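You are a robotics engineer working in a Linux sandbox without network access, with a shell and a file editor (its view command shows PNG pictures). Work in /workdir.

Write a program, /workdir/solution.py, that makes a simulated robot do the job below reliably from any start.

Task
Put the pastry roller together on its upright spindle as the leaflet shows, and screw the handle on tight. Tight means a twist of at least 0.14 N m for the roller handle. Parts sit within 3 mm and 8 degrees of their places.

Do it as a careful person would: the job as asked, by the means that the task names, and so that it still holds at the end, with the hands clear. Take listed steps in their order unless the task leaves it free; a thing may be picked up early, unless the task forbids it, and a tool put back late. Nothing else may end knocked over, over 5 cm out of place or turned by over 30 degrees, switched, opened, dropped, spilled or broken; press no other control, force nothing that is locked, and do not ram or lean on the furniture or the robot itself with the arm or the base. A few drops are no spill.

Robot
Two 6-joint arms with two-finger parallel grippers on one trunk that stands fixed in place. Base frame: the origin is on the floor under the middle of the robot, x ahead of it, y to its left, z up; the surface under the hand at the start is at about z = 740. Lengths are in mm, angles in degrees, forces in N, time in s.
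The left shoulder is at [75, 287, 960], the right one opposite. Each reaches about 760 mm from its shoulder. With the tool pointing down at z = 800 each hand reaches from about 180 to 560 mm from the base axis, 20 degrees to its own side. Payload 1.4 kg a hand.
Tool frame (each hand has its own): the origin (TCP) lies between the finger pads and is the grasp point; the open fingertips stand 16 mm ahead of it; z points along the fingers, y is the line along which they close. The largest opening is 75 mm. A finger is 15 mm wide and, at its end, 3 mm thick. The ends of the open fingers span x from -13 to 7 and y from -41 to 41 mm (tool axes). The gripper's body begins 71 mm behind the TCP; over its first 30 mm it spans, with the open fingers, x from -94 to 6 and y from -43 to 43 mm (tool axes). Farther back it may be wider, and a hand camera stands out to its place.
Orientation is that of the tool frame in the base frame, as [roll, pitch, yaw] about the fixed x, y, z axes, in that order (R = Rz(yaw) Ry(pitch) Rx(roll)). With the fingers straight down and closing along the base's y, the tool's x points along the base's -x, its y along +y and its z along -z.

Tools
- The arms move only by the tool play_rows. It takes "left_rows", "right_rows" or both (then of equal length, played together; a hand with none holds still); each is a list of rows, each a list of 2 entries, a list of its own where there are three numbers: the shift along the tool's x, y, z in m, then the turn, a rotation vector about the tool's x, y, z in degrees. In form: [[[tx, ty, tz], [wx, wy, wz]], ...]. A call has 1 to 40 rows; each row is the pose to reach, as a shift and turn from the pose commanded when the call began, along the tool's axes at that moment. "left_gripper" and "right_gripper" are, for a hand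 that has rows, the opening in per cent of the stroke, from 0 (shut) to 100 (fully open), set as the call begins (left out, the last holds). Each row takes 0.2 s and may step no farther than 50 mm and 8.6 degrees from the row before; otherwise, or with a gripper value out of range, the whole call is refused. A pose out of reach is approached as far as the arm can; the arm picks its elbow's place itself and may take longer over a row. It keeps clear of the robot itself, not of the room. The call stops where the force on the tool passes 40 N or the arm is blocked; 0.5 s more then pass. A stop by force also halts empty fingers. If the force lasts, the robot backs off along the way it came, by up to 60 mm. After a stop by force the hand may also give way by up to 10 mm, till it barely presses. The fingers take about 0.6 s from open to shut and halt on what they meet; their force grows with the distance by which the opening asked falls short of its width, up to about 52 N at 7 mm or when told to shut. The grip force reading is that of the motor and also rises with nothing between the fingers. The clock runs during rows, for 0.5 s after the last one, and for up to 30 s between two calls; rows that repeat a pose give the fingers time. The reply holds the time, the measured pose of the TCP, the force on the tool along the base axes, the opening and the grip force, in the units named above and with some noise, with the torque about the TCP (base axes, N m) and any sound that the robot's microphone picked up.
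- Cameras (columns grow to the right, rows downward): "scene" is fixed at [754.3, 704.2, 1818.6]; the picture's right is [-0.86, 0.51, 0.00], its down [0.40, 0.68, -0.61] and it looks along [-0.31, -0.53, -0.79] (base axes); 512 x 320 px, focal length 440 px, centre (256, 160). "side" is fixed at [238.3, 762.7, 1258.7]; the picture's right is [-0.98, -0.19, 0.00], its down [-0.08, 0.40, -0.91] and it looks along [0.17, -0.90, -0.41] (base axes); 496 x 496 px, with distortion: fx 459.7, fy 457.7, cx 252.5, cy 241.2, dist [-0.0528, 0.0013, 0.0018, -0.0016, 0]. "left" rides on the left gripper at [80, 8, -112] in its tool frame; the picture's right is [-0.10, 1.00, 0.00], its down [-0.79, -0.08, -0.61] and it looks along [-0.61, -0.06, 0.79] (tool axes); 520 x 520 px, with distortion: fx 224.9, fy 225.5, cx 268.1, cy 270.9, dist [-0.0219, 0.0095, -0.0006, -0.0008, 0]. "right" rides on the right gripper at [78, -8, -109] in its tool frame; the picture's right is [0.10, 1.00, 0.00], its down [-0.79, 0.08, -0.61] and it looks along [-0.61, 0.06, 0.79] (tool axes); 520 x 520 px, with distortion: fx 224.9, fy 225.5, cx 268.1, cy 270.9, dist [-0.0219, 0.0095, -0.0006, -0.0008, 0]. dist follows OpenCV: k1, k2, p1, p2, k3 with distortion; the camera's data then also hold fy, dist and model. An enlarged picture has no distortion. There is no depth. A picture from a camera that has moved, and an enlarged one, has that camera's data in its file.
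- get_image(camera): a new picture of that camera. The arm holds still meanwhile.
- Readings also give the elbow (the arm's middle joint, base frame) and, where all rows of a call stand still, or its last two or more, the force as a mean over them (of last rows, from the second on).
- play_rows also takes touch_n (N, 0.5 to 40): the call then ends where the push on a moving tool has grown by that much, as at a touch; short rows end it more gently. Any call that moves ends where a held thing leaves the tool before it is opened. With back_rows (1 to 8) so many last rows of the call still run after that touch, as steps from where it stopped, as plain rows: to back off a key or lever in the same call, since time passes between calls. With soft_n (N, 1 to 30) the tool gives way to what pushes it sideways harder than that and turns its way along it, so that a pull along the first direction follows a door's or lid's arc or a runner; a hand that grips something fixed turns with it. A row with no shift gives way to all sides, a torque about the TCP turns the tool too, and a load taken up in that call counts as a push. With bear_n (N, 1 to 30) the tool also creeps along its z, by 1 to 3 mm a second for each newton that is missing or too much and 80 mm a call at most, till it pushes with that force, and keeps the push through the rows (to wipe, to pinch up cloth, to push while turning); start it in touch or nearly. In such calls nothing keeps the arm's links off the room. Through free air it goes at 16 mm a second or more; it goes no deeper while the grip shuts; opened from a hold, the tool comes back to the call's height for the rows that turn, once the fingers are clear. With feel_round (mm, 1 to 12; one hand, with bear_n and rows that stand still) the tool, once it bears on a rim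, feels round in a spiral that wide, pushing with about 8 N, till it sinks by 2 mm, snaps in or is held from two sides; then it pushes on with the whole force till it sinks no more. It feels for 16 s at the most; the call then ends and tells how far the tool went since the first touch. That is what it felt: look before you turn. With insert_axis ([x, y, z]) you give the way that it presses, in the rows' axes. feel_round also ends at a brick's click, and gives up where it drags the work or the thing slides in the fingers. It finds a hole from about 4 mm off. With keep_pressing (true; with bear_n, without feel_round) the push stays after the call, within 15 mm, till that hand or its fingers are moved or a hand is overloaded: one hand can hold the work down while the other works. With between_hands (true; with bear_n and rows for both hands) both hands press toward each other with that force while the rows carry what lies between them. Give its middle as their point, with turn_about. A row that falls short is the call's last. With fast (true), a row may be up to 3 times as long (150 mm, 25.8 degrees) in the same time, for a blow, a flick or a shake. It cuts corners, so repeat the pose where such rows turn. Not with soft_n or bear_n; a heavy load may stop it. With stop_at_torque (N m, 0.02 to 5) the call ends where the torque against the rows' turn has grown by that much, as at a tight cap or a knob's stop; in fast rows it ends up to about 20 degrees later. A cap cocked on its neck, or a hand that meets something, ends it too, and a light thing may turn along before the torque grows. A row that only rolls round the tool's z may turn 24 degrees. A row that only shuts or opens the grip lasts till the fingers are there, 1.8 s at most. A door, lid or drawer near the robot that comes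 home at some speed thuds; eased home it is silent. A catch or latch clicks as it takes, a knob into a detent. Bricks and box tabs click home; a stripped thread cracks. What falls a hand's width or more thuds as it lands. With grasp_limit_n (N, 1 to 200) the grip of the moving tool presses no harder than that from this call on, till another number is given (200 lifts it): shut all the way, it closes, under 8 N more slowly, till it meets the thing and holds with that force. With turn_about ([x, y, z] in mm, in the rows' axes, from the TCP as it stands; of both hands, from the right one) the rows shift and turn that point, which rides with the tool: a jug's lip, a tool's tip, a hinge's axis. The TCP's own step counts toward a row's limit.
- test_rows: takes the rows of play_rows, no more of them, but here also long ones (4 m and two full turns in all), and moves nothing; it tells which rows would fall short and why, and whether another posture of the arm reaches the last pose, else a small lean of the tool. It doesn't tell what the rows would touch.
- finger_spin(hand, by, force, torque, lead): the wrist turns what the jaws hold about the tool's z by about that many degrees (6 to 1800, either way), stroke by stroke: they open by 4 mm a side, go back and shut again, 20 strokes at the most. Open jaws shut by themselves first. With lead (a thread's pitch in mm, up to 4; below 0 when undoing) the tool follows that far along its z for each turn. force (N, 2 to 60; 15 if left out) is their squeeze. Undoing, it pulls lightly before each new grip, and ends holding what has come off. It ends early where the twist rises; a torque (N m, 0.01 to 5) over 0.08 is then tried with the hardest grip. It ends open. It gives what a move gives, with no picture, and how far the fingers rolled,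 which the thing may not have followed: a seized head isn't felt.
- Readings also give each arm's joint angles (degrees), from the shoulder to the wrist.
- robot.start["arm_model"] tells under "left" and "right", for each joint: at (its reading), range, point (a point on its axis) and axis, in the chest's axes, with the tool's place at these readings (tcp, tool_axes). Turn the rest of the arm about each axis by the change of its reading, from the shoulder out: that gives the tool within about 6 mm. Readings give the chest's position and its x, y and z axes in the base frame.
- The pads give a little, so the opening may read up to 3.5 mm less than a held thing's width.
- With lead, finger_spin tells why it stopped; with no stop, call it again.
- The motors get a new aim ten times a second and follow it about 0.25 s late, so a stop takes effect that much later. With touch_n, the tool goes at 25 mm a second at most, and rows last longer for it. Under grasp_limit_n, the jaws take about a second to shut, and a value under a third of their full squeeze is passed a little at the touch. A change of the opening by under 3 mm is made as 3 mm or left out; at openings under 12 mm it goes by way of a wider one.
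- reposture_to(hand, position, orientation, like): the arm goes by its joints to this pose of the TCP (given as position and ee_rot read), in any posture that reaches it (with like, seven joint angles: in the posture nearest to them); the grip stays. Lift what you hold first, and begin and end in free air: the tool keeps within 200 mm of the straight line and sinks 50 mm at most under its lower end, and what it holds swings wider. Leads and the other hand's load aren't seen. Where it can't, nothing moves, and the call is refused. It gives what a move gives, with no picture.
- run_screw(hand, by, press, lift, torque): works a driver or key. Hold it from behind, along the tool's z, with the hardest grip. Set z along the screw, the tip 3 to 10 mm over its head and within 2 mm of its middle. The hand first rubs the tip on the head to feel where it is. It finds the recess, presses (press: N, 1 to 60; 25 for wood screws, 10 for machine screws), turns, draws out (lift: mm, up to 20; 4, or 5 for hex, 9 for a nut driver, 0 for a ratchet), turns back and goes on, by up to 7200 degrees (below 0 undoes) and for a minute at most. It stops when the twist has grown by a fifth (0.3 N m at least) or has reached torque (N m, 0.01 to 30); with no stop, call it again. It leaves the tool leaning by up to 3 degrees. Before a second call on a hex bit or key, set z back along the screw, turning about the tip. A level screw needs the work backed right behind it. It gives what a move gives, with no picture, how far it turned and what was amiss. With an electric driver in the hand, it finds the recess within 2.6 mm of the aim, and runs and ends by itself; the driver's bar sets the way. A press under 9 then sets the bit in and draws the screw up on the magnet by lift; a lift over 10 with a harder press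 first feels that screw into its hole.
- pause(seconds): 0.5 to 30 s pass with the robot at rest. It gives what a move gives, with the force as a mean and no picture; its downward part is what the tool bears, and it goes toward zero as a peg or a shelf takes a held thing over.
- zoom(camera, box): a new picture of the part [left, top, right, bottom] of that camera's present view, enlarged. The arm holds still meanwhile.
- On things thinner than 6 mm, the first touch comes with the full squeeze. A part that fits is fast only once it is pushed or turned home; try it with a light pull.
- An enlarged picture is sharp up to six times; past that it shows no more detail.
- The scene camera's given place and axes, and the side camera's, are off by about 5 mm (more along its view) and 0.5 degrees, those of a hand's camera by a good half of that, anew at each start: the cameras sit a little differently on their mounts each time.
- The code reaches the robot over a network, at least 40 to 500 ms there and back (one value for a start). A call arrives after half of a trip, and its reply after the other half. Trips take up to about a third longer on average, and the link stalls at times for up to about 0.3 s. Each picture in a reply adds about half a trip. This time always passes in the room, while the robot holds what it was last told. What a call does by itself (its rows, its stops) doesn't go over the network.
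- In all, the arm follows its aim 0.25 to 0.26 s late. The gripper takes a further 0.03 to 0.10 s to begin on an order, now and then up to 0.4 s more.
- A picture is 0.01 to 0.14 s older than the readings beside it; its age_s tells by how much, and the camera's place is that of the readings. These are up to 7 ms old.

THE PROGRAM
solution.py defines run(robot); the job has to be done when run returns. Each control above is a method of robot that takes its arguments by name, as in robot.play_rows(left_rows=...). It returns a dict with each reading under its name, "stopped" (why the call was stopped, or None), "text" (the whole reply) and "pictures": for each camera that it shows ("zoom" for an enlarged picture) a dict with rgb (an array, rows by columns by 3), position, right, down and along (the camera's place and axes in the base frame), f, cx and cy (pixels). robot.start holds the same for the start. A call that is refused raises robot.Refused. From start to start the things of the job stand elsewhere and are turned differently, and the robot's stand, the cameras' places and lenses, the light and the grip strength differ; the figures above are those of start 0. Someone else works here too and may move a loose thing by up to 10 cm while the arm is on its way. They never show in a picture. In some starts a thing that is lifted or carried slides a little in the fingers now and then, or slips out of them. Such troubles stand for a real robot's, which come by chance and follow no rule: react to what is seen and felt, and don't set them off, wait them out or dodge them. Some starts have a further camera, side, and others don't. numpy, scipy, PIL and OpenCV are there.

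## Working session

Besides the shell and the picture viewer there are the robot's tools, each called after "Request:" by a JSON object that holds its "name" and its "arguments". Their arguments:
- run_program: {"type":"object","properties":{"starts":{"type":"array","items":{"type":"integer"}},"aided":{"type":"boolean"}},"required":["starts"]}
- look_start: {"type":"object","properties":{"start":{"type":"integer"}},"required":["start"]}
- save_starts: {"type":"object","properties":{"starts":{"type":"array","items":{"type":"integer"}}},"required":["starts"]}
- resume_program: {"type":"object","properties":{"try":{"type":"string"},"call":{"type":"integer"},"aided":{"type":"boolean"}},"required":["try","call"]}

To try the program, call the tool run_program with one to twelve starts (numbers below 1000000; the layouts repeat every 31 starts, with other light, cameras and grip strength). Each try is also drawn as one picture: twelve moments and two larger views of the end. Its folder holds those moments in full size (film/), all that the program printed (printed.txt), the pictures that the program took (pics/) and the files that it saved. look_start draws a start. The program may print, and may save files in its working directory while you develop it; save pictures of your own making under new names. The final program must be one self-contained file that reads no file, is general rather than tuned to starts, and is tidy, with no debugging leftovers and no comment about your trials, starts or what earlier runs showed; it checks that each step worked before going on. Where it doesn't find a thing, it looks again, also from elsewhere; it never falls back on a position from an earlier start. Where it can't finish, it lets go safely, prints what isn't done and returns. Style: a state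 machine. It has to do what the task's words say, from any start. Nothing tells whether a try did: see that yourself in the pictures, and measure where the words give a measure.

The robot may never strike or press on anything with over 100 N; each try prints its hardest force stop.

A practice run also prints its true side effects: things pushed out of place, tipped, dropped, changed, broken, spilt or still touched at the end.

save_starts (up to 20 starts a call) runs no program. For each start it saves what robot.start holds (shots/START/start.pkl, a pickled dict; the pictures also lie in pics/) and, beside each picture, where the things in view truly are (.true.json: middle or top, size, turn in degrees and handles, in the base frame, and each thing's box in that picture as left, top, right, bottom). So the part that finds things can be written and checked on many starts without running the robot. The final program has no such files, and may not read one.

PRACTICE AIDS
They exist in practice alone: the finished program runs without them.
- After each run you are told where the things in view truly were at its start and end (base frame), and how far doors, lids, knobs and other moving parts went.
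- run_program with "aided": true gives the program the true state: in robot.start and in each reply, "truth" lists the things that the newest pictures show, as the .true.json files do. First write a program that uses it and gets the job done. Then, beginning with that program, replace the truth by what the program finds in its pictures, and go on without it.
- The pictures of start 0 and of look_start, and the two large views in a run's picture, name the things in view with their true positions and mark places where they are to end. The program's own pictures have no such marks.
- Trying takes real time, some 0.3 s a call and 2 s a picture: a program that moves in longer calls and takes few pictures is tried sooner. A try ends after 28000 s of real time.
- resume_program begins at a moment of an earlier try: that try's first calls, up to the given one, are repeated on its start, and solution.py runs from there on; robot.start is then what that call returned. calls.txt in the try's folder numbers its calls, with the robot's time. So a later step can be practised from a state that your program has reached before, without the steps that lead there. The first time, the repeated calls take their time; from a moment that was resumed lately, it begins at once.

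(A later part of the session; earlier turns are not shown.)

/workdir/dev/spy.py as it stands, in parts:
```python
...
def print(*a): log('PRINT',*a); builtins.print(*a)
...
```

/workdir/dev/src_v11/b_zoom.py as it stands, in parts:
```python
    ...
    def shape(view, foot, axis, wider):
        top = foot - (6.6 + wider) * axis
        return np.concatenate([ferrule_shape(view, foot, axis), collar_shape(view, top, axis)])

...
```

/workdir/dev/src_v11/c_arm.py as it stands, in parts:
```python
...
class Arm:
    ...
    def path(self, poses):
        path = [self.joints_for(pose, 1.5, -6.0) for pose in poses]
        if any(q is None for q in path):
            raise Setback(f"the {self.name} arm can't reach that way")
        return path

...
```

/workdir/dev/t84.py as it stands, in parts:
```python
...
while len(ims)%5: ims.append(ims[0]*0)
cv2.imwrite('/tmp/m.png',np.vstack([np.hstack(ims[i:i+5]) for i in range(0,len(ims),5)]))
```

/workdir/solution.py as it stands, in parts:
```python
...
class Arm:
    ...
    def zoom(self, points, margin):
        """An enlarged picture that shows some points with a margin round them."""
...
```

Request:
{"name": "run_program", "arguments": {"starts": [4030,4063,4096,4128,4161,4194,4230,4263,4302,4335,4368,4401]}}

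```text
start 4030: the program ran to its end; ended at 975 s after 642 calls; force stops 0; side effects: none; picture: runs/038_start4030/film.png
truly, at the start (base frame, mm): crimping wheel middle [302.0, -81.0, 746.0], turned -143.0 degrees; long spacer middle [345.0, 32.0, 749.0], turned 100.0 degrees; spiked wheel middle [570.0, -32.0, 746.0], turned -45.0 degrees; short spacer middle [311.0, -226.0, 745.0], turned -35.0 degrees; spiked wheel middle [523.0, 67.0, 746.0], turned -76.0 degrees; short spacer middle [478.0, -103.0, 745.0], turned -49.0 degrees; spiked wheel middle [303.0, 109.0, 746.0], turned -160.0 degrees; long spacer middle [565.0, -103.0, 749.0], turned 113.0 degrees; crimping wheel middle [441.0, 155.0, 746.0], turned -119.0 degrees; end collar middle [327.0, -286.0, 744.0], turned 49.0 degrees; roller handle middle [395.0, -224.0, 754.0], turned -113.0 degrees; roller spindle middle [434.0, -31.0, 853.0], turned -94.0 degrees; long card divider middle [417.0, 302.0, 766.0], turned -4.0 degrees; short card divider middle [420.0, 338.0, 766.0], turned -4.0 degrees; divider stand middle [421.0, 356.0, 750.0], turned -94.0 degrees; short card divider middle [422.0, 374.0, 766.0], turned -4.0 degrees
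truly, at the end (base frame, mm): crimping wheel middle [435.0, -31.0, 932.0], turned -161.0 degrees; long spacer middle [435.0, -31.0, 844.0], turned 82.0 degrees; spiked wheel middle [434.0, -31.0, 881.0], turned -43.0 degrees; short spacer middle [435.0, -31.0, 870.0], turned -43.0 degrees; spiked wheel middle [434.0, -31.0, 902.0], turned -94.0 degrees; short spacer middle [435.0, -31.0, 891.0], turned -134.0 degrees; spiked wheel middle [434.0, -31.0, 859.0], turned -158.0 degrees; long spacer middle [435.0, -31.0, 917.0], turned 122.0 degrees; crimping wheel middle [434.0, -31.0, 829.0], turned -149.0 degrees; end collar middle [435.0, -31.0, 943.0], turned 56.0 degrees; roller handle middle [435.0, -31.0, 987.0], turned -115.0 degrees; long card divider middle [417.0, 302.0, 766.0], turned -4.0 degrees; short card divider middle [420.0, 338.0, 766.0], turned -4.0 degrees; short card divider middle [422.0, 374.0, 766.0], turned -4.0 degrees; short card divider middle [425.0, 410.0, 766.0], turned -4.0 degrees; divider stand middle [421.0, 356.0, 750.0], turned -94.0 degrees
The roller is assembled and its handle is tight.

start 4063: the program ran to its end; ended at 1035 s after 660 calls; force stops 1, the hardest at 40 N; side effects: none; picture: runs/038_start4063/film.png
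truly, at the start (base frame, mm): crimping wheel middle [310.0, 3.0, 746.0], turned 60.0 degrees; long spacer middle [480.0, 147.0, 749.0], turned -96.0 degrees; spiked wheel middle [467.0, 36.0, 746.0], turned 58.0 degrees; short spacer middle [381.0, -317.0, 745.0], turned 141.0 degrees; spiked wheel middle [374.0, 147.0, 746.0], turned 130.0 degrees; short spacer middle [487.0, -67.0, 745.0], turned 166.0 degrees; spiked wheel middle [281.0, -101.0, 746.0], turned 71.0 degrees; long spacer middle [343.0, -385.0, 749.0], turned 57.0 degrees; crimping wheel middle [467.0, -206.0, 746.0], turned 28.0 degrees; end collar middle [586.0, -162.0, 744.0], turned -116.0 degrees; roller handle middle [291.0, -288.0, 754.0], turned -124.0 degrees; roller spindle middle [407.0, -70.0, 853.0], turned -88.0 degrees; long card divider middle [352.0, 259.0, 766.0], turned 2.0 degrees; short card divider middle [351.0, 295.0, 766.0], turned 2.0 degrees; divider stand middle [350.0, 313.0, 750.0], turned -88.0 degrees; short card divider middle [349.0, 331.0, 766.0], turned 2.0 degrees
truly, at the end (base frame, mm): crimping wheel middle [407.0, -70.0, 829.0], turned 48.0 degrees; long spacer middle [406.0, -70.0, 917.0], turned -119.0 degrees; spiked wheel middle [406.0, -70.0, 902.0], turned 111.0 degrees; short spacer middle [407.0, -70.0, 870.0], turned -180.0 degrees; spiked wheel middle [407.0, -70.0, 859.0], turned 108.0 degrees; short spacer middle [406.0, -70.0, 891.0], turned 179.0 degrees; spiked wheel middle [407.0, -70.0, 881.0], turned 84.0 degrees; long spacer middle [407.0, -70.0, 844.0], turned 119.0 degrees; crimping wheel middle [406.0, -70.0, 932.0], turned 53.0 degrees; end collar middle [406.0, -70.0, 943.0], turned -96.0 degrees; roller handle middle [407.0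, -70.0, 987.0], turned -150.0 degrees; short card divider middle [349.0, 331.0, 766.0], turned 2.0 degrees; short card divider middle [351.0, 295.0, 766.0], turned 2.0 degrees; short card divider middle [348.0, 367.0, 766.0], turned 2.0 degrees; long card divider middle [352.0, 259.0, 766.0], turned 2.0 degrees; divider stand middle [350.0, 313.0, 750.0], turned -88.0 degrees
Setback: the right arm was held up: stopped in row 6 (right hand): the held thing left the tool; the commanded pose is now the measured one.
The roller is assembled and its handle is tight.

start 4096: the program ran to its end; ended at 1062 s after 684 calls; force stops 0; side effects: none; picture: runs/038_start4096/film.png
truly, at the start (base frame, mm): crimping wheel middle [446.0, 52.0, 746.0], turned 66.0 degrees; long spacer middle [560.0, -114.0, 749.0], turned -88.0 degrees; spiked wheel middle [535.0, 223.0, 746.0], turned -15.0 degrees; short spacer middle [530.0, -185.0, 745.0], turned 153.0 degrees; spiked wheel middle [628.0, 276.0, 746.0], turned -167.0 degrees; short spacer middle [623.0, 16.0, 745.0], turned -22.0 degrees; spiked wheel middle [459.0, 186.0, 746.0], turned -6.0 degrees; long spacer middle [350.0, 19.0, 749.0], turned -43.0 degrees; crimping wheel middle [577.0, 135.0, 746.0], turned -162.0 degrees; end collar middle [376.0, 95.0, 744.0], turned -42.0 degrees; roller handle middle [397.0, -167.0, 754.0], turned 33.0 degrees; long card divider middle [492.0, 353.0, 766.0], turned 1.0 degrees; short card divider middle [491.0, 389.0, 766.0], turned 1.0 degrees; roller spindle middle [540.0, 23.0, 853.0], turned -89.0 degrees; short card divider middle [490.0, 425.0, 766.0], turned 1.0 degrees; divider stand middle [491.0, 407.0, 750.0], turned -89.0 degrees
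truly, at the end (base frame, mm): crimping wheel middle [540.0, 23.0, 829.0], turned 68.0 degrees; long spacer middle [540.0, 23.0, 917.0], turned -92.0 degrees; spiked wheel middle [540.0, 23.0, 881.0], turned -6.0 degrees; short spacer middle [541.0, 23.0, 870.0], turned -177.0 degrees; spiked wheel middle [540.0, 23.0, 902.0], turned 160.0 degrees; short spacer middle [540.0, 23.0, 891.0], turned -119.0 degrees; spiked wheel middle [540.0, 23.0, 859.0], turned -23.0 degrees; long spacer middle [541.0, 23.0, 844.0], turned 10.0 degrees; crimping wheel middle [540.0, 23.0, 932.0], turned -179.0 degrees; end collar middle [540.0, 23.0, 943.0], turned -11.0 degrees; roller handle middle [540.0, 23.0, 987.0], turned -160.0 degrees; long card divider middle [492.0, 353.0, 766.0], turned 1.0 degrees; short card divider middle [491.0, 389.0, 766.0], turned 1.0 degrees; short card divider middle [490.0, 425.0, 766.0], turned 1.0 degrees; divider stand middle [491.0, 407.0, 750.0], turned -89.0 degrees; short card divider middle [489.0, 461.0, 766.0], turned 1.0 degrees
The roller is assembled and its handle is tight.

start 4128: the program ran to its end; ended at 979 s after 666 calls; force stops 0; side effects: none; picture: runs/038_start4128/film.png
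truly, at the start (base frame, mm): crimping wheel middle [492.0, 142.0, 746.0], turned -177.0 degrees; long spacer middle [296.0, -103.0, 749.0], turned 42.0 degrees; spiked wheel middle [451.0, 245.0, 746.0], turned 22.0 degrees; short spacer middle [573.0, -219.0, 745.0], turned -175.0 degrees; spiked wheel middle [606.0, 170.0, 746.0], turned 79.0 degrees; short spacer middle [659.0, -84.0, 745.0], turned 130.0 degrees; spiked wheel middle [377.0, 95.0, 746.0], turned 1.0 degrees; long spacer middle [689.0, -28.0, 749.0], turned -37.0 degrees; crimping wheel middle [377.0, -70.0, 746.0], turned -102.0 degrees; end collar middle [583.0, 39.0, 744.0], turned -83.0 degrees; roller handle middle [484.0, -179.0, 754.0], turned 9.0 degrees; roller spindle middle [501.0, 4.0, 853.0], turned -89.0 degrees; long card divider middle [456.0, 334.0, 766.0], turned 1.0 degrees; short card divider middle [455.0, 370.0, 766.0], turned 1.0 degrees; divider stand middle [455.0, 388.0, 750.0], turned -89.0 degrees; short card divider middle [454.0, 406.0, 766.0], turned 1.0 degrees
truly, at the end (base frame, mm): crimping wheel middle [501.0, 4.0, 829.0], turned 160.0 degrees; long spacer middle [501.0, 4.0, 844.0], turned 98.0 degrees; spiked wheel middle [501.0, 4.0, 859.0], turned -20.0 degrees; short spacer middle [501.0, 4.0, 870.0], turned -151.0 degrees; spiked wheel middle [501.0, 4.0, 902.0], turned 47.0 degrees; short spacer middle [501.0, 4.0, 891.0], turned 133.0 degrees; spiked wheel middle [501.0, 4.0, 881.0], turned 8.0 degrees; long spacer middle [501.0, 4.0, 917.0], turned -37.0 degrees; crimping wheel middle [501.0, 4.0, 932.0], turned -114.0 degrees; end collar middle [501.0, 4.0, 943.0], turned -78.0 degrees; roller handle middle [501.0, 4.0, 987.0], turned -147.0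 degrees; long card divider middle [456.0, 334.0, 766.0], turned 1.0 degrees; short card divider middle [455.0, 370.0, 766.0], turned 1.0 degrees; short card divider middle [454.0, 406.0, 766.0], turned 1.0 degrees; divider stand middle [455.0, 388.0, 750.0], turned -89.0 degrees; short card divider middle [454.0, 442.0, 766.0], turned 1.0 degrees
The roller is assembled and its handle is tight.

start 4161: the program ran to its end; ended at 998 s after 709 calls; force stops 0; side effects: none; picture: runs/038_start4161/film.png
truly, at the start (base frame, mm): crimping wheel middle [334.0, 170.0, 746.0], turned 170.0 degrees; long spacer middle [632.0, -257.0, 749.0], turned 99.0 degrees; spiked wheel middle [422.0, 213.0, 746.0], turned 170.0 degrees; short spacer middle [295.0, 18.0, 745.0], turned -179.0 degrees; spiked wheel middle [564.0, 235.0, 746.0], turned -2.0 degrees; short spacer middle [489.0, -257.0, 745.0], turned 54.0 degrees; spiked wheel middle [442.0, 310.0, 746.0], turned -1.0 degrees; long spacer middle [465.0, -175.0, 749.0], turned 130.0 degrees; crimping wheel middle [368.0, -19.0, 746.0], turned 111.0 degrees; end collar middle [400.0, -120.0, 744.0], turned 40.0 degrees; roller handle middle [546.0, -50.0, 754.0], turned -88.0 degrees; long card divider middle [427.0, 382.0, 766.0], turned 0.0 degrees; short card divider middle [427.0, 418.0, 766.0], turned 0.0 degrees; short card divider middle [427.0, 454.0, 766.0], turned 0.0 degrees; divider stand middle [427.0, 436.0, 750.0], turned -90.0 degrees; roller spindle middle [468.0, 51.0, 853.0], turned -90.0 degrees
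truly, at the end (base frame, mm): crimping wheel middle [468.0, 51.0, 932.0], turned 158.0 degrees; long spacer middle [468.0, 51.0, 917.0], turned 132.0 degrees; spiked wheel middle [468.0, 51.0, 859.0], turned 150.0 degrees; short spacer middle [468.0, 51.0, 870.0], turned -159.0 degrees; spiked wheel middle [468.0, 52.0, 881.0], turned -30.0 degrees; short spacer middle [468.0, 51.0, 891.0], turned 84.0 degrees; spiked wheel middle [468.0, 51.0, 902.0], turned -52.0 degrees; long spacer middle [468.0, 52.0, 844.0], turned 143.0 degrees; crimping wheel middle [468.0, 52.0, 829.0], turned 122.0 degrees; end collar middle [468.0, 51.0, 943.0], turned 58.0 degrees; roller handle middle [468.0, 51.0, 987.0], turned -143.0 degrees; long card divider middle [427.0, 382.0, 766.0], turned 0.0 degrees; short card divider middle [427.0, 418.0, 766.0], turned 0.0 degrees; short card divider middle [427.0, 454.0, 766.0], turned 0.0 degrees; divider stand middle [427.0, 436.0, 750.0], turned -90.0 degrees; short card divider middle [427.0, 490.0, 766.0], turned 0.0 degrees
The roller is assembled and its handle is tight.

start 4194: the program ran to its end; ended at 1257 s after 666 calls; force stops 0; side effects: none; picture: runs/038_start4194/film.png
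truly, at the start (base frame, mm): crimping wheel middle [566.0, 182.0, 746.0], turned 105.0 degrees; long spacer middle [416.0, -49.0, 749.0], turned 85.0 degrees; spiked wheel middle [362.0, 271.0, 746.0], turned 82.0 degrees; short spacer middle [524.0, -177.0, 745.0], turned -54.0 degrees; spiked wheel middle [623.0, 50.0, 746.0], turned 98.0 degrees; short spacer middle [690.0, 18.0, 745.0], turned 120.0 degrees; spiked wheel middle [439.0, -162.0, 746.0], turned -124.0 degrees; long spacer middle [459.0, 109.0, 749.0], turned -145.0 degrees; crimping wheel middle [436.0, 193.0, 746.0], turned 0.0 degrees; end collar middle [530.0, -113.0, 744.0], turned -142.0 degrees; roller handle middle [601.0, -121.0, 754.0], turned 101.0 degrees; roller spindle middle [520.0, 25.0, 853.0], turned -84.0 degrees; long card divider middle [444.0, 350.0, 766.0], turned 6.0 degrees; short card divider middle [440.0, 386.0, 766.0], turned 6.0 degrees; short card divider middle [436.0, 421.0, 766.0], turned 6.0 degrees; divider stand middle [438.0, 404.0, 750.0], turned -84.0 degrees
truly, at the end (base frame, mm): crimping wheel middle [520.0, 25.0, 932.0], turned 80.0 degrees; long spacer middle [520.0, 25.0, 844.0], turned 73.0 degrees; spiked wheel middle [520.0, 25.0, 881.0], turned -5.0 degrees; short spacer middle [520.0, 25.0, 870.0], turned -43.0 degrees; spiked wheel middle [520.0, 25.0, 902.0], turned 125.0 degrees; short spacer middle [520.0, 25.0, 891.0], turned 123.0 degrees; spiked wheel middle [520.0, 25.0, 859.0], turned -115.0 degrees; long spacer middle [520.0, 25.0, 917.0], turned -157.0 degrees; crimping wheel middle [520.0, 25.0, 829.0], turned -17.0 degrees; end collar middle [520.0, 25.0, 943.0], turned -133.0 degrees; roller handle middle [520.0, 25.0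, 987.0], turned -130.0 degrees; long card divider middle [444.0, 350.0, 766.0], turned 6.0 degrees; short card divider middle [440.0, 386.0, 766.0], turned 6.0 degrees; short card divider middle [436.0, 421.0, 766.0], turned 6.0 degrees; short card divider middle [432.0, 457.0, 766.0], turned 6.0 degrees; divider stand middle [438.0, 404.0, 750.0], turned -84.0 degrees
Setback: the spiked wheel does not show where it was seen.
The roller is assembled and its handle is tight.

start 4230: the program ran to its end; ended at 1040 s after 683 calls; force stops 0; side effects: none; picture: runs/038_start4230/film.png
truly, at the start (base frame, mm): crimping wheel middle [532.0, 90.0, 746.0], turned 72.0 degrees; long spacer middle [496.0, 10.0, 749.0], turned 161.0 degrees; spiked wheel middle [387.0, -116.0, 746.0], turned -166.0 degrees; short spacer middle [639.0, -270.0, 745.0], turned -35.0 degrees; spiked wheel middle [405.0, -20.0, 746.0], turned -115.0 degrees; short spacer middle [671.0, -398.0, 745.0], turned 65.0 degrees; spiked wheel middle [578.0, -23.0, 746.0], turned -28.0 degrees; long spacer middle [515.0, -244.0, 749.0], turned 172.0 degrees; crimping wheel middle [388.0, -308.0, 746.0], turned 29.0 degrees; end collar middle [693.0, -1.0, 744.0], turned -85.0 degrees; roller handle middle [540.0, -362.0, 754.0], turned 5.0 degrees; roller spindle middle [527.0, -127.0, 853.0], turned -92.0 degrees; short card divider middle [506.0, 313.0, 766.0], turned -2.0 degrees; short card divider middle [505.0, 277.0, 766.0], turned -2.0 degrees; short card divider middle [503.0, 241.0, 766.0], turned -2.0 degrees; divider stand middle [504.0, 259.0, 750.0], turned -92.0 degrees
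truly, at the end (base frame, mm): crimping wheel middle [528.0, -127.0, 932.0], turned 54.0 degrees; long spacer middle [528.0, -127.0, 917.0], turned 158.0 degrees; spiked wheel middle [528.0, -127.0, 859.0], turned -173.0 degrees; short spacer middle [528.0, -127.0, 870.0], turned -15.0 degrees; spiked wheel middle [528.0, -127.0, 881.0], turned -133.0 degrees; short spacer middle [528.0, -127.0, 891.0], turned 96.0 degrees; spiked wheel middle [527.0, -127.0, 902.0], turned -22.0 degrees; long spacer middle [527.0, -127.0, 844.0], turned -175.0 degrees; crimping wheel middle [528.0, -127.0, 829.0], turned 53.0 degrees; end collar middle [527.0, -127.0, 943.0], turned -117.0 degrees; roller handle middle [527.0, -127.0, 987.0], turned -158.0 degrees; short card divider middle [506.0, 313.0, 766.0], turned -2.0 degrees; short card divider middle [505.0, 277.0, 766.0], turned -2.0 degrees; short card divider middle [503.0, 241.0, 766.0], turned -2.0 degrees; long card divider middle [501.0, 205.0, 766.0], turned -2.0 degrees; divider stand middle [504.0, 259.0, 750.0], turned -92.0 degrees
The roller is assembled and its handle is tight.

start 4263: the program ran to its end; ended at 1088 s after 629 calls; force stops 0; side effects: none; picture: runs/038_start4263/film.png
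truly, at the start (base frame, mm): crimping wheel middle [414.0, 37.0, 746.0], turned -178.0 degrees; long spacer middle [624.0, -193.0, 749.0], turned -126.0 degrees; spiked wheel middle [364.0, -90.0, 746.0], turned 27.0 degrees; short spacer middle [380.0, -162.0, 745.0], turned 33.0 degrees; spiked wheel middle [478.0, -269.0, 746.0], turned -143.0 degrees; short spacer middle [334.0, -281.0, 745.0], turned -102.0 degrees; spiked wheel middle [340.0, 118.0, 746.0], turned 146.0 degrees; long spacer middle [402.0, -266.0, 749.0], turned 30.0 degrees; crimping wheel middle [523.0, 57.0, 746.0], turned -17.0 degrees; end collar middle [586.0, -128.0, 744.0], turned -63.0 degrees; roller handle middle [530.0, -402.0, 754.0], turned 158.0 degrees; roller spindle middle [476.0, -90.0, 853.0], turned -89.0 degrees; long card divider middle [430.0, 241.0, 766.0], turned 1.0 degrees; short card divider middle [430.0, 277.0, 766.0], turned 1.0 degrees; divider stand middle [429.0, 295.0, 750.0], turned -89.0 degrees; short card divider middle [429.0, 313.0, 766.0], turned 1.0 degrees
truly, at the end (base frame, mm): crimping wheel middle [476.0, -89.0, 829.0], turned 160.0 degrees; long spacer middle [476.0, -90.0, 917.0], turned -118.0 degrees; spiked wheel middle [476.0, -90.0, 881.0], turned 22.0 degrees; short spacer middle [476.0, -90.0, 870.0], turned 24.0 degrees; spiked wheel middle [476.0, -90.0, 859.0], turned -125.0 degrees; short spacer middle [476.0, -90.0, 891.0], turned -89.0 degrees; spiked wheel middle [476.0, -90.0, 902.0], turned 112.0 degrees; long spacer middle [476.0, -90.0, 844.0], turned 52.0 degrees; crimping wheel middle [476.0, -90.0, 932.0], turned -27.0 degrees; end collar middle [476.0, -90.0, 943.0], turned -58.0 degrees; roller handle middle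 [476.0, -89.0, 987.0], turned -122.0 degrees; short card divider middle [429.0, 313.0, 766.0], turned 1.0 degrees; short card divider middle [428.0, 349.0, 766.0], turned 1.0 degrees; short card divider middle [430.0, 277.0, 766.0], turned 1.0 degrees; long card divider middle [430.0, 241.0, 766.0], turned 1.0 degrees; divider stand middle [429.0, 295.0, 750.0], turned -89.0 degrees
The roller is assembled and its handle is tight.

start 4302: the program ran to its end; ended at 995 s after 667 calls; force stops 0; side effects: none; picture: runs/038_start4302/film.png
truly, at the start (base frame, mm): crimping wheel middle [495.0, -36.0, 746.0], turned -168.0 degrees; long spacer middle [468.0, -201.0, 749.0], turned -99.0 degrees; spiked wheel middle [327.0, -6.0, 746.0], turned -6.0 degrees; short spacer middle [554.0, -59.0, 745.0], turned -93.0 degrees; spiked wheel middle [505.0, -137.0, 746.0], turned -9.0 degrees; short spacer middle [510.0, 134.0, 745.0], turned 15.0 degrees; spiked wheel middle [335.0, 304.0, 746.0], turned -132.0 degrees; long spacer middle [614.0, -3.0, 749.0], turned 126.0 degrees; crimping wheel middle [415.0, -72.0, 746.0], turned 91.0 degrees; end collar middle [572.0, 68.0, 744.0], turned 101.0 degrees; roller handle middle [659.0, -140.0, 754.0], turned -52.0 degrees; roller spindle middle [459.0, 66.0, 853.0], turned -85.0 degrees; long card divider middle [388.0, 392.0, 766.0], turned 5.0 degrees; short card divider middle [385.0, 427.0, 766.0], turned 5.0 degrees; divider stand middle [383.0, 445.0, 750.0], turned -85.0 degrees
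truly, at the end (base frame, mm): crimping wheel middle [460.0, 66.0, 932.0], turned -162.0 degrees; long spacer middle [460.0, 66.0, 844.0], turned -56.0 degrees; spiked wheel middle [460.0, 66.0, 859.0], turned 12.0 degrees; short spacer middle [459.0, 66.0, 870.0], turned -67.0 degrees; spiked wheel middle [460.0, 66.0, 902.0], turned 10.0 degrees; short spacer middle [459.0, 66.0, 891.0], turned -39.0 degrees; spiked wheel middle [459.0, 66.0, 881.0], turned -141.0 degrees; long spacer middle [460.0, 66.0, 917.0], turned 148.0 degrees; crimping wheel middle [460.0, 66.0, 829.0], turned 107.0 degrees; end collar middle [460.0, 66.0, 943.0], turned 105.0 degrees; roller handle middle [460.0, 66.0, 987.0], turned -167.0 degrees; long card divider middle [388.0, 392.0, 766.0], turned 5.0 degrees; short card divider middle [385.0, 427.0, 766.0], turned 5.0 degrees; short card divider middle [381.0, 463.0, 766.0], turned 5.0 degrees; divider stand middle [383.0, 445.0, 750.0], turned -85.0 degrees; short card divider middle [378.0, 499.0, 766.0], turned 5.0 degrees
The roller is assembled and its handle is tight.

start 4335: the program ran to its end; ended at 986 s after 631 calls; force stops 0; side effects: none; picture: runs/038_start4335/film.png
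truly, at the start (base frame, mm): crimping wheel middle [227.0, 33.0, 746.0], turned -27.0 degrees; long spacer middle [555.0, -173.0, 749.0], turned 73.0 degrees; spiked wheel middle [520.0, 190.0, 746.0], turned -149.0 degrees; short spacer middle [302.0, 33.0, 745.0], turned 105.0 degrees; spiked wheel middle [524.0, 55.0, 746.0], turned -44.0 degrees; short spacer middle [459.0, -198.0, 745.0], turned 139.0 degrees; spiked wheel middle [319.0, 288.0, 746.0], turned 162.0 degrees; long spacer middle [290.0, -166.0, 749.0], turned 155.0 degrees; crimping wheel middle [389.0, 180.0, 746.0], turned 96.0 degrees; end collar middle [286.0, -44.0, 744.0], turned 166.0 degrees; roller handle middle [327.0, -246.0, 754.0], turned 33.0 degrees; roller spindle middle [398.0, 22.0, 853.0], turned -93.0 degrees; long card divider middle [375.0, 354.0, 766.0], turned -3.0 degrees; short card divider middle [377.0, 390.0, 766.0], turned -3.0 degrees; divider stand middle [378.0, 408.0, 750.0], turned -93.0 degrees; short card divider middle [379.0, 426.0, 766.0], turned -3.0 degrees
truly, at the end (base frame, mm): crimping wheel middle [398.0, 21.0, 932.0], turned -29.0 degrees; long spacer middle [398.0, 21.0, 844.0], turned 106.0 degrees; spiked wheel middle [399.0, 22.0, 859.0], turned -179.0 degrees; short spacer middle [398.0, 22.0, 891.0], turned 65.0 degrees; spiked wheel middle [398.0, 21.0, 881.0], turned -63.0 degrees; short spacer middle [398.0, 21.0, 870.0], turned 159.0 degrees; spiked wheel middle [398.0, 21.0, 902.0], turned 77.0 degrees; long spacer middle [398.0, 21.0, 917.0], turned 167.0 degrees; crimping wheel middle [398.0, 22.0, 829.0], turned 70.0 degrees; end collar middle [398.0, 22.0, 943.0], turned 169.0 degrees; roller handle middle [398.0, 22.0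, 987.0], turned -123.0 degrees; long card divider middle [375.0, 354.0, 766.0], turned -3.0 degrees; short card divider middle [377.0, 390.0, 766.0], turned -3.0 degrees; short card divider middle [379.0, 426.0, 766.0], turned -3.0 degrees; divider stand middle [378.0, 408.0, 750.0], turned -93.0 degrees; short card divider middle [380.0, 462.0, 766.0], turned -3.0 degrees
The roller is assembled and its handle is tight.

start 4368: the program ran to its end; ended at 1073 s after 611 calls; force stops 0; side effects: none; picture: runs/038_start4368/film.png
truly, at the start (base frame, mm): crimping wheel middle [464.0, -247.0, 746.0], turned 31.0 degrees; long spacer middle [463.0, -329.0, 749.0], turned -85.0 degrees; spiked wheel middle [567.0, 84.0, 746.0], turned -165.0 degrees; short spacer middle [349.0, -62.0, 745.0], turned 41.0 degrees; spiked wheel middle [650.0, -58.0, 746.0], turned -81.0 degrees; short spacer middle [359.0, -282.0, 745.0], turned -169.0 degrees; spiked wheel middle [393.0, 23.0, 746.0], turned 86.0 degrees; long spacer middle [406.0, -38.0, 749.0], turned -15.0 degrees; crimping wheel middle [674.0, -143.0, 746.0], turned 58.0 degrees; end collar middle [471.0, 3.0, 744.0], turned 83.0 degrees; roller handle middle [529.0, -397.0, 754.0], turned 0.0 degrees; short card divider middle [488.0, 343.0, 766.0], turned 1.0 degrees; roller spindle middle [537.0, -95.0, 853.0], turned -89.0 degrees; short card divider middle [489.0, 307.0, 766.0], turned 1.0 degrees; short card divider middle [490.0, 271.0, 766.0], turned 1.0 degrees; divider stand middle [489.0, 289.0, 750.0], turned -89.0 degrees
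truly, at the end (base frame, mm): crimping wheel middle [537.0, -95.0, 829.0], turned 41.0 degrees; long spacer middle [537.0, -95.0, 844.0], turned -58.0 degrees; spiked wheel middle [537.0, -95.0, 881.0], turned 176.0 degrees; short spacer middle [537.0, -95.0, 870.0], turned -4.0 degrees; spiked wheel middle [537.0, -95.0, 902.0], turned -122.0 degrees; short spacer middle [537.0, -95.0, 891.0], turned -94.0 degrees; spiked wheel middle [537.0, -95.0, 859.0], turned 50.0 degrees; long spacer middle [537.0, -95.0, 917.0], turned -37.0 degrees; crimping wheel middle [537.0, -95.0, 932.0], turned 60.0 degrees; end collar middle [537.0, -95.0, 943.0], turned 62.0 degrees; roller handle middle [537.0, -95.0, 987.0], turned -159.0 degrees; short card divider middle [489.0, 307.0, 766.0], turned 1.0 degrees; short card divider middle [488.0, 343.0, 766.0], turned 1.0 degrees; short card divider middle [490.0, 271.0, 766.0], turned 1.0 degrees; long card divider middle [490.0, 235.0, 766.0], turned 1.0 degrees; divider stand middle [489.0, 289.0, 750.0], turned -89.0 degrees
The roller is assembled and its handle is tight.

start 4401: the program ran to its end; ended at 1093 s after 672 calls; force stops 0; side effects: none; picture: runs/038_start4401/film.png
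truly, at the start (base frame, mm): crimping wheel middle [572.0, -113.0, 746.0], turned -58.0 degrees; long spacer middle [584.0, -226.0, 749.0], turned 95.0 degrees; spiked wheel middle [512.0, 137.0, 746.0], turned -95.0 degrees; short spacer middle [304.0, -219.0, 745.0], turned -126.0 degrees; spiked wheel middle [274.0, -131.0, 746.0], turned -143.0 degrees; short spacer middle [314.0, -67.0, 745.0], turned -71.0 degrees; spiked wheel middle [318.0, 145.0, 746.0], turned 34.0 degrees; long spacer middle [407.0, 49.0, 749.0], turned -10.0 degrees; crimping wheel middle [564.0, 19.0, 746.0], turned -39.0 degrees; end collar middle [379.0, -398.0, 744.0], turned 33.0 degrees; roller handle middle [508.0, -255.0, 754.0], turned 38.0 degrees; roller spindle middle [433.0, -101.0, 853.0], turned -93.0 degrees; long card divider middle [413.0, 232.0, 766.0], turned -3.0 degrees; short card divider middle [415.0, 268.0, 766.0], turned -3.0 degrees; short card divider middle [417.0, 304.0, 766.0], turned -3.0 degrees; divider stand middle [416.0, 286.0, 750.0], turned -93.0 degrees
truly, at the end (base frame, mm): crimping wheel middle [433.0, -101.0, 829.0], turned -55.0 degrees; long spacer middle [433.0, -101.0, 917.0], turned 108.0 degrees; spiked wheel middle [433.0, -101.0, 902.0], turned -125.0 degrees; short spacer middle [433.0, -101.0, 891.0], turned -140.0 degrees; spiked wheel middle [433.0, -101.0, 881.0], turned -176.0 degrees; short spacer middle [433.0, -101.0, 870.0], turned -89.0 degrees; spiked wheel middle [433.0, -101.0, 859.0], turned -1.0 degrees; long spacer middle [433.0, -101.0, 844.0], turned -32.0 degrees; crimping wheel middle [433.0, -101.0, 932.0], turned -42.0 degrees; end collar middle [433.0, -100.0, 943.0], turned 72.0 degrees; roller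 handle middle [433.0, -101.0, 987.0], turned -157.0 degrees; short card divider middle [417.0, 304.0, 766.0], turned -3.0 degrees; short card divider middle [419.0, 340.0, 766.0], turned -3.0 degrees; short card divider middle [415.0, 268.0, 766.0], turned -3.0 degrees; long card divider middle [413.0, 232.0, 766.0], turned -3.0 degrees; divider stand middle [416.0, 286.0, 750.0], turned -93.0 degrees
The roller is assembled and its handle is tight.
```

```bash
cd /workdir/runs/038_start4063; ls; cat printed.txt; grep -n -i -E "stop|left the tool|reposture|pause" calls.txt | cut -c1-260; head -5 calls.txt | cut -c1-200; cd ../038_start4194; grep -n -i -E "stop|reposture" calls.txt | cut -c1-200; ls pics | sort -n | tr '\n' ' '
```

```text
calls.txt
film
film.png
pics
printed.txt
solution.py
Setback: the right arm was held up: stopped in row 6 (right hand): the held thing left the tool; the commanded pose is now the measured one.
The roller is assembled and its handle is tight.
1:1 1.4 s reposture_to
2:2 2.8 s pause
4:4 5.9 s reposture_to
5:5 7.3 s pause
284:284 444.8 s reposture_to
285:285 446.2 s pause
323:323 495.7 s reposture_to
324:324 497.2 s pause
328:328 504.5 s reposture_to
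329:329 506.0 s pause
368:368 558.8 s reposture_to
369:369 560.2 s pause
1 1.4 s reposture_to
2 2.8 s pause
3 4.7 s play_rows
4 5.9 s reposture_to
5 7.3 s pause
1:1 1.3 s reposture_to
4:4 6.7 s reposture_to
467:467 867.6 s reposture_to
000_left.json 000_left.png 000_right.json 000_right.png 000_scene.json 000_scene.png 000_side.json 000_side.png 009_scene.json 009_scene.png 010_side.json 010_side.png 014_left.json 014_left.png 015_zoom.json 015_zoom.png 019_left.json 019_left.png 022_left.json 022_left.png 026_left.json 026_left.png 030_left.json 030_left.png 036_right.json 036_right.png 037_zoom.json 037_zoom.png 041_right.json 041_right.png 044_right.json 044_right.png 048_right.json 048_right.png 053_right.json 053_right.png 061_left.json 061_left.png 062_zoom.json 062_zoom.png 071_zoom.json 071_zoom.png 084_zoom.json 084_zoom.png 085_zoom.json 085_zoom.png 088_zoom.json 088_zoom.png 101_zoom.json 101_zoom.png 109_right.json 109_right.png 110_zoom.json 110_zoom.png 120_zoom.json 120_zoom.png 130_zoom.json 130_zoom.png 131_zoom.json 131_zoom.png 134_zoom.json 134_zoom.png 146_zoom.json 146_zoom.png 150_right.json 150_right.png 152_zoom.json 152_zoom.png 157_zoom.json 157_zoom.png 171_zoom.json 171_zoom.png 181_zoom.json 181_zoom.png 192_zoom.json 192_zoom.png 196_right.json 196_right.png 197_zoom.json 197_zoom.png 207_zoom.json 207_zoom.png 214_zoom.json 214_zoom.png 227_zoom.json 227_zoom.png 231_right.json 231_right.png 232_zoom.json 232_zoom.png 238_right.json 238_right.png 241_right.json 241_right.png 244_right.json 244_right.png 247_right.json 247_right.png 251_right.json 251_right.png 254_right.json 254_right.png 259_left.json 259_left.png 263_left.json 263_left.png 266_left.json 266_left.png 269_left.json 269_left.png 272_left.json 272_left.png 273_scene.json 273_scene.png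 274_side.json 274_side.png 280_right.json 280_right.png 281_zoom.json 281_zoom.png 289_zoom.json 289_zoom.png 297_zoom.json 297_zoom.png 310_zoom.json 310_zoom.png 315_right.json 315_right.png 316_zoom.json 316_zoom.png 327_zoom.json 327_zoom.png 338_zoom.json 338_zoom.png 351_zoom.json 351_zoom.png 357_left.json 357_left.png 358_zoom.json 358_zoom.png 365_zoom.json 365_zoom.png 374_zoom.json 374_zoom.png 385_zoom.json 385_zoom.png 389_left.json 389_left.png 390_zoom.json 390_zoom.png 395_zoom.json 395_zoom.png 402_zoom.json 402_zoom.png 414_zoom.json 414_zoom.png 418_left.json 418_left.png 419_zoom.json 419_zoom.png 433_zoom.json 433_zoom.png 439_zoom.json 439_zoom.png 452_zoom.json 452_zoom.png 458_right.json 458_right.png 459_zoom.json 459_zoom.png 470_zoom.json 470_zoom.png 481_zoom.json 481_zoom.png 491_zoom.json 491_zoom.png 496_right.json 496_right.png 497_zoom.json 497_zoom.png 508_zoom.json 508_zoom.png 513_zoom.json 513_zoom.png 525_zoom.json 525_zoom.png 536_zoom.json 536_zoom.png 547_zoom.json 547_zoom.png 559_zoom.json 559_zoom.png 565_zoom.json 565_zoom.png 568_zoom.json 568_zoom.png 718_zoom.json 718_zoom.png 
```

View /workdir/runs/038_start4063/film.png

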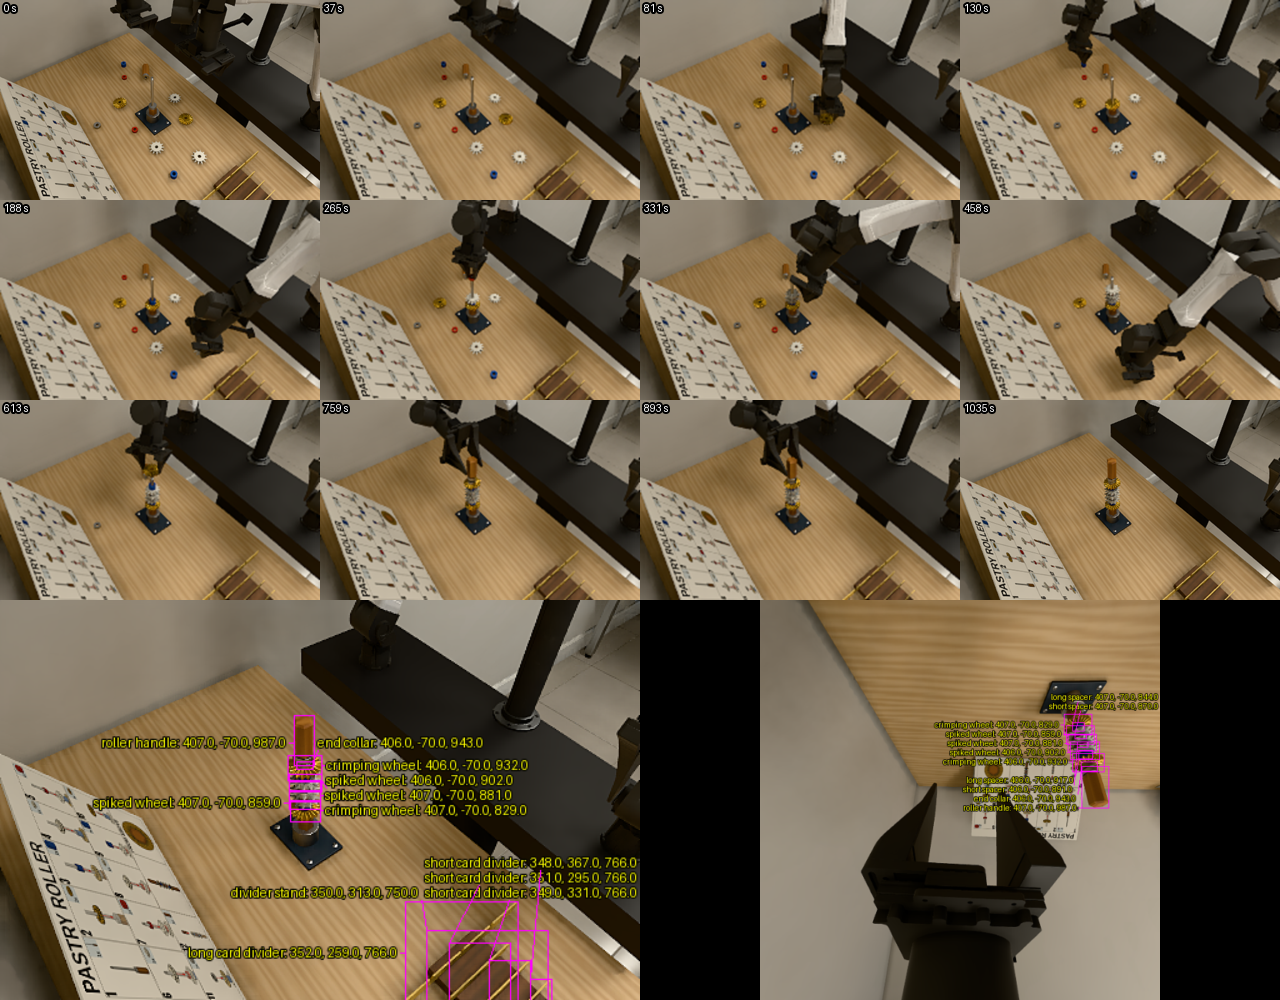

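```bash
cd /workdir/runs; python3 - <<'E'
import cv2,glob,numpy as np,os
def L(run): return sorted(glob.glob(f'{run}/pics/*.png'),key=lambda f:int(os.path.basename(f).split('_')[0]))
A=L('038_start4063'); print([os.path.basename(f)[:-4] for f in A if int(os.path.basename(f).split('_')[0])>250])
i=[k for k,f in enumerate(A) if 'scene' in f][-1]
j=max(k for k in range(i) if 'zoom' in A[k])
S=A[j-2:j+3]+[A[i]]+[f for f in A[i+1:i+4] if 'side' not in f][:2]+[f'038_start4194/pics/{n}.png' for n in('231_right','232_zoom','280_right','281_zoom')]
ims=[]
for f in S:
    im=cv2.imread(f); s=300/max(im.shape); im=cv2.resize(im,None,fx=s,fy=s,interpolation=cv2.INTER_AREA); c=np.zeros((300,300,3),'u1'); c[:im.shape[0],:im.shape[1]]=im[:300,:300]
    cv2.putText(c,f[9:13]+' '+os.path.basename(f)[:-4],(3,16),0,0.55,(0,255,0),2); ims.append(c)
cv2.imwrite('/tmp/m.png',np.vstack([np.hstack(ims[k:k+4]) for k in range(0,12,4)]))
E
```

```text
['251_right', '252_zoom', '260_zoom', '266_zoom', '279_zoom', '286_left', '287_zoom', '292_zoom', '299_zoom', '320_zoom', '326_left', '327_zoom', '335_zoom', '341_zoom', '362_zoom', '373_right', '374_zoom', '385_zoom', '395_right', '398_right', '401_right', '404_right', '407_right', '414_left', '417_left', '421_left', '424_left', '427_left', '428_scene', '429_side', '435_right', '436_zoom', '445_zoom', '452_zoom', '468_zoom', '472_right', '473_zoom', '479_zoom', '485_zoom', '495_zoom', '502_right', '503_zoom', '512_zoom', '523_zoom', '533_zoom', '536_zoom', '547_zoom', '553_zoom', '557_zoom', '707_zoom']
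```

View /tmp/m.png

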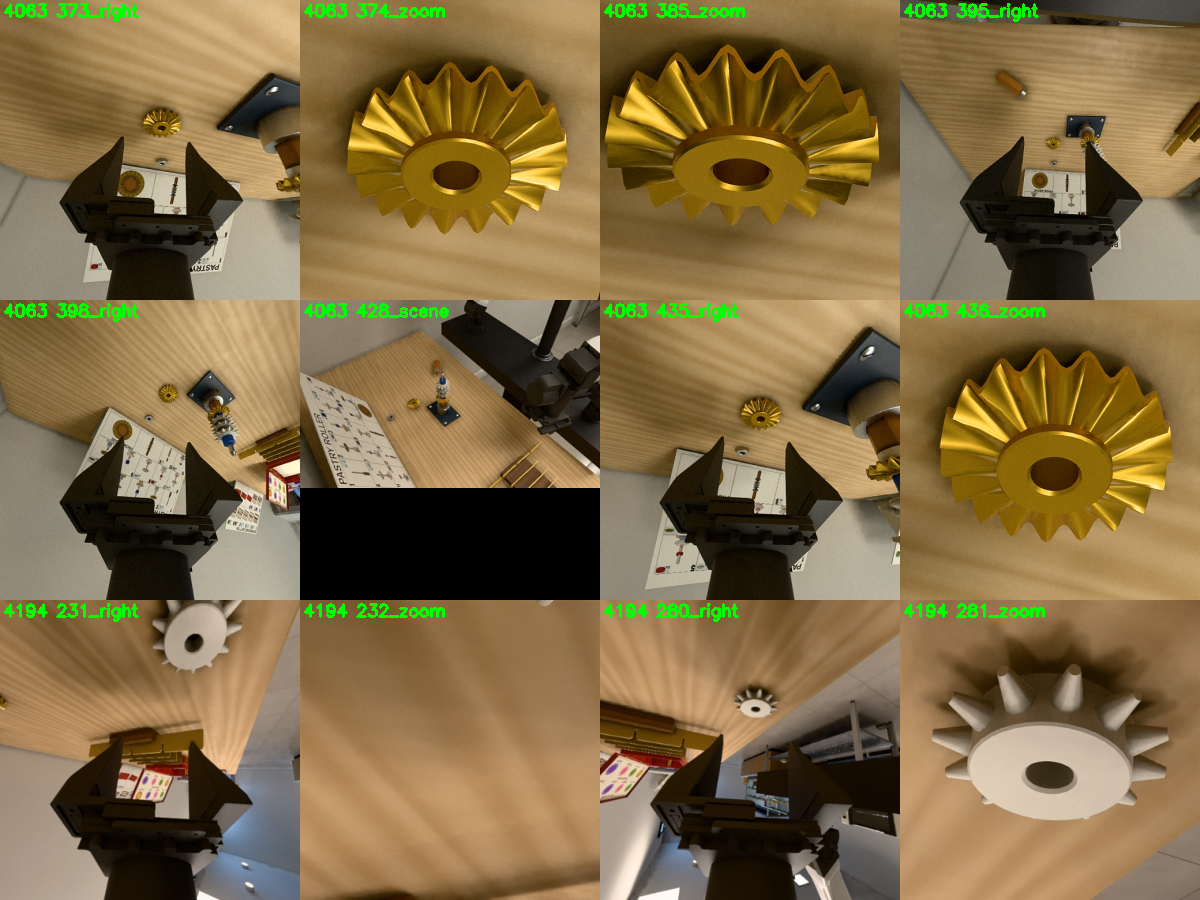

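```bash
cd /workdir; cmp solution.py runs/038_start4401/solution.py && echo same; python3 -c "import ast;ast.parse(open('solution.py').read())"; (cd dev; python3 lint.py); grep -n -E "open\(|imwrite|pickle|truth|np\.load|TODO|debug|trial|start [0-9]|time\.sleep" solution.py; grep -n "print(" solution.py; cd runs; python3 - <<'E'
import cv2,glob,numpy as np,os
ims=[]
for d in sorted(glob.glob('038_start*')):
    z=sorted(glob.glob(d+'/pics/*zoom.png'),key=lambda f:int(os.path.basename(f).split('_')[0]))[-1]
    a=cv2.imread(d+'/film.png')[400:600,960:1280][:,40:280]; b=cv2.resize(cv2.imread(z)[::-1,::-1],(200,200),interpolation=cv2.INTER_AREA)
    c=np.hstack([a,b]); cv2.putText(c,d[9:],(3,192),0,0.6,(0,255,0),2); ims.append(c)
cv2.imwrite('/tmp/m.png',np.vstack([np.hstack(ims[k:k+3]) for k in range(0,12,3)]))
E
```

```text
same
2032 lines; [(100, 0), (104, 0), (108, 0), (110, 0)]
1506:                print(f"Setback: {setback}.")
1956:        print("The roller is assembled and its handle is tight.")
2024:                print(f"While drawing clear: {setback}.")
2027:        print(f"Not done: {'; '.join(undone)}.")
```

View /tmp/m.png

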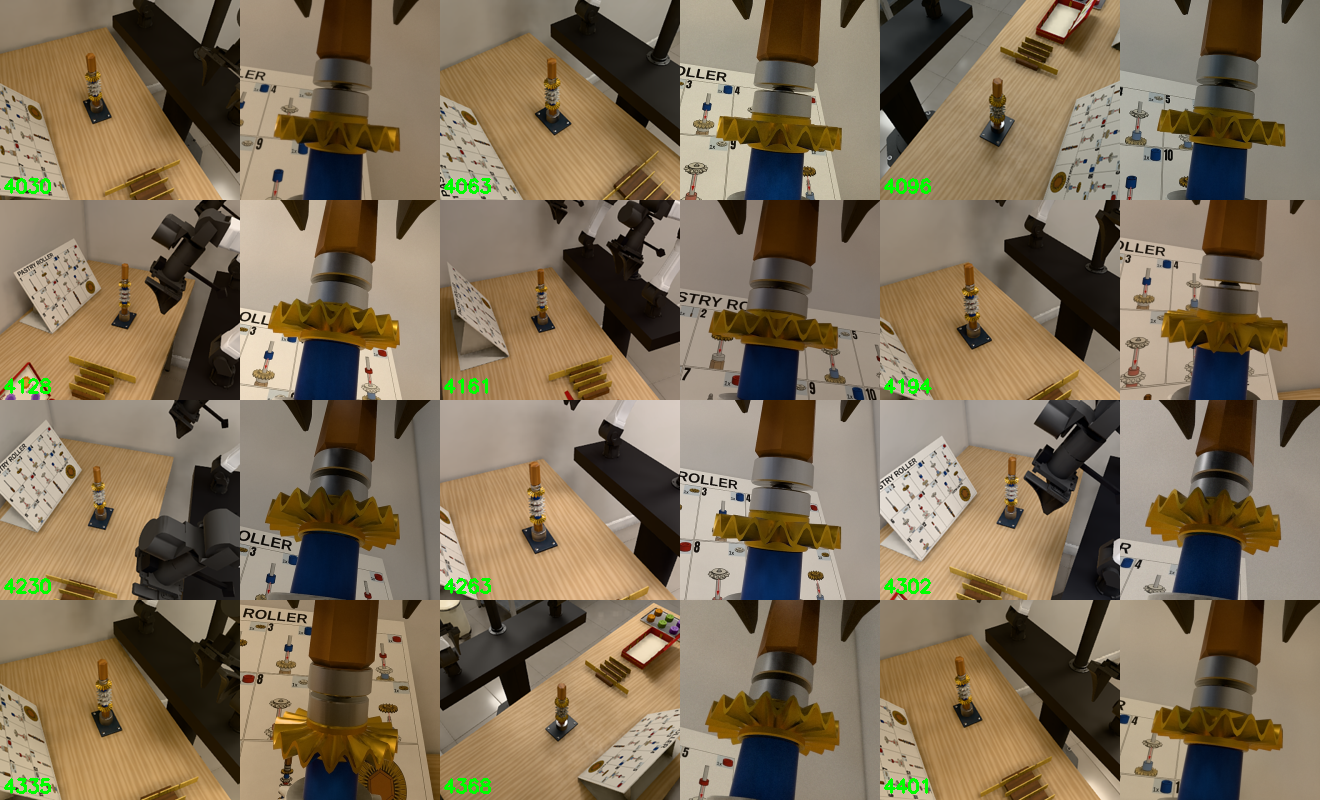

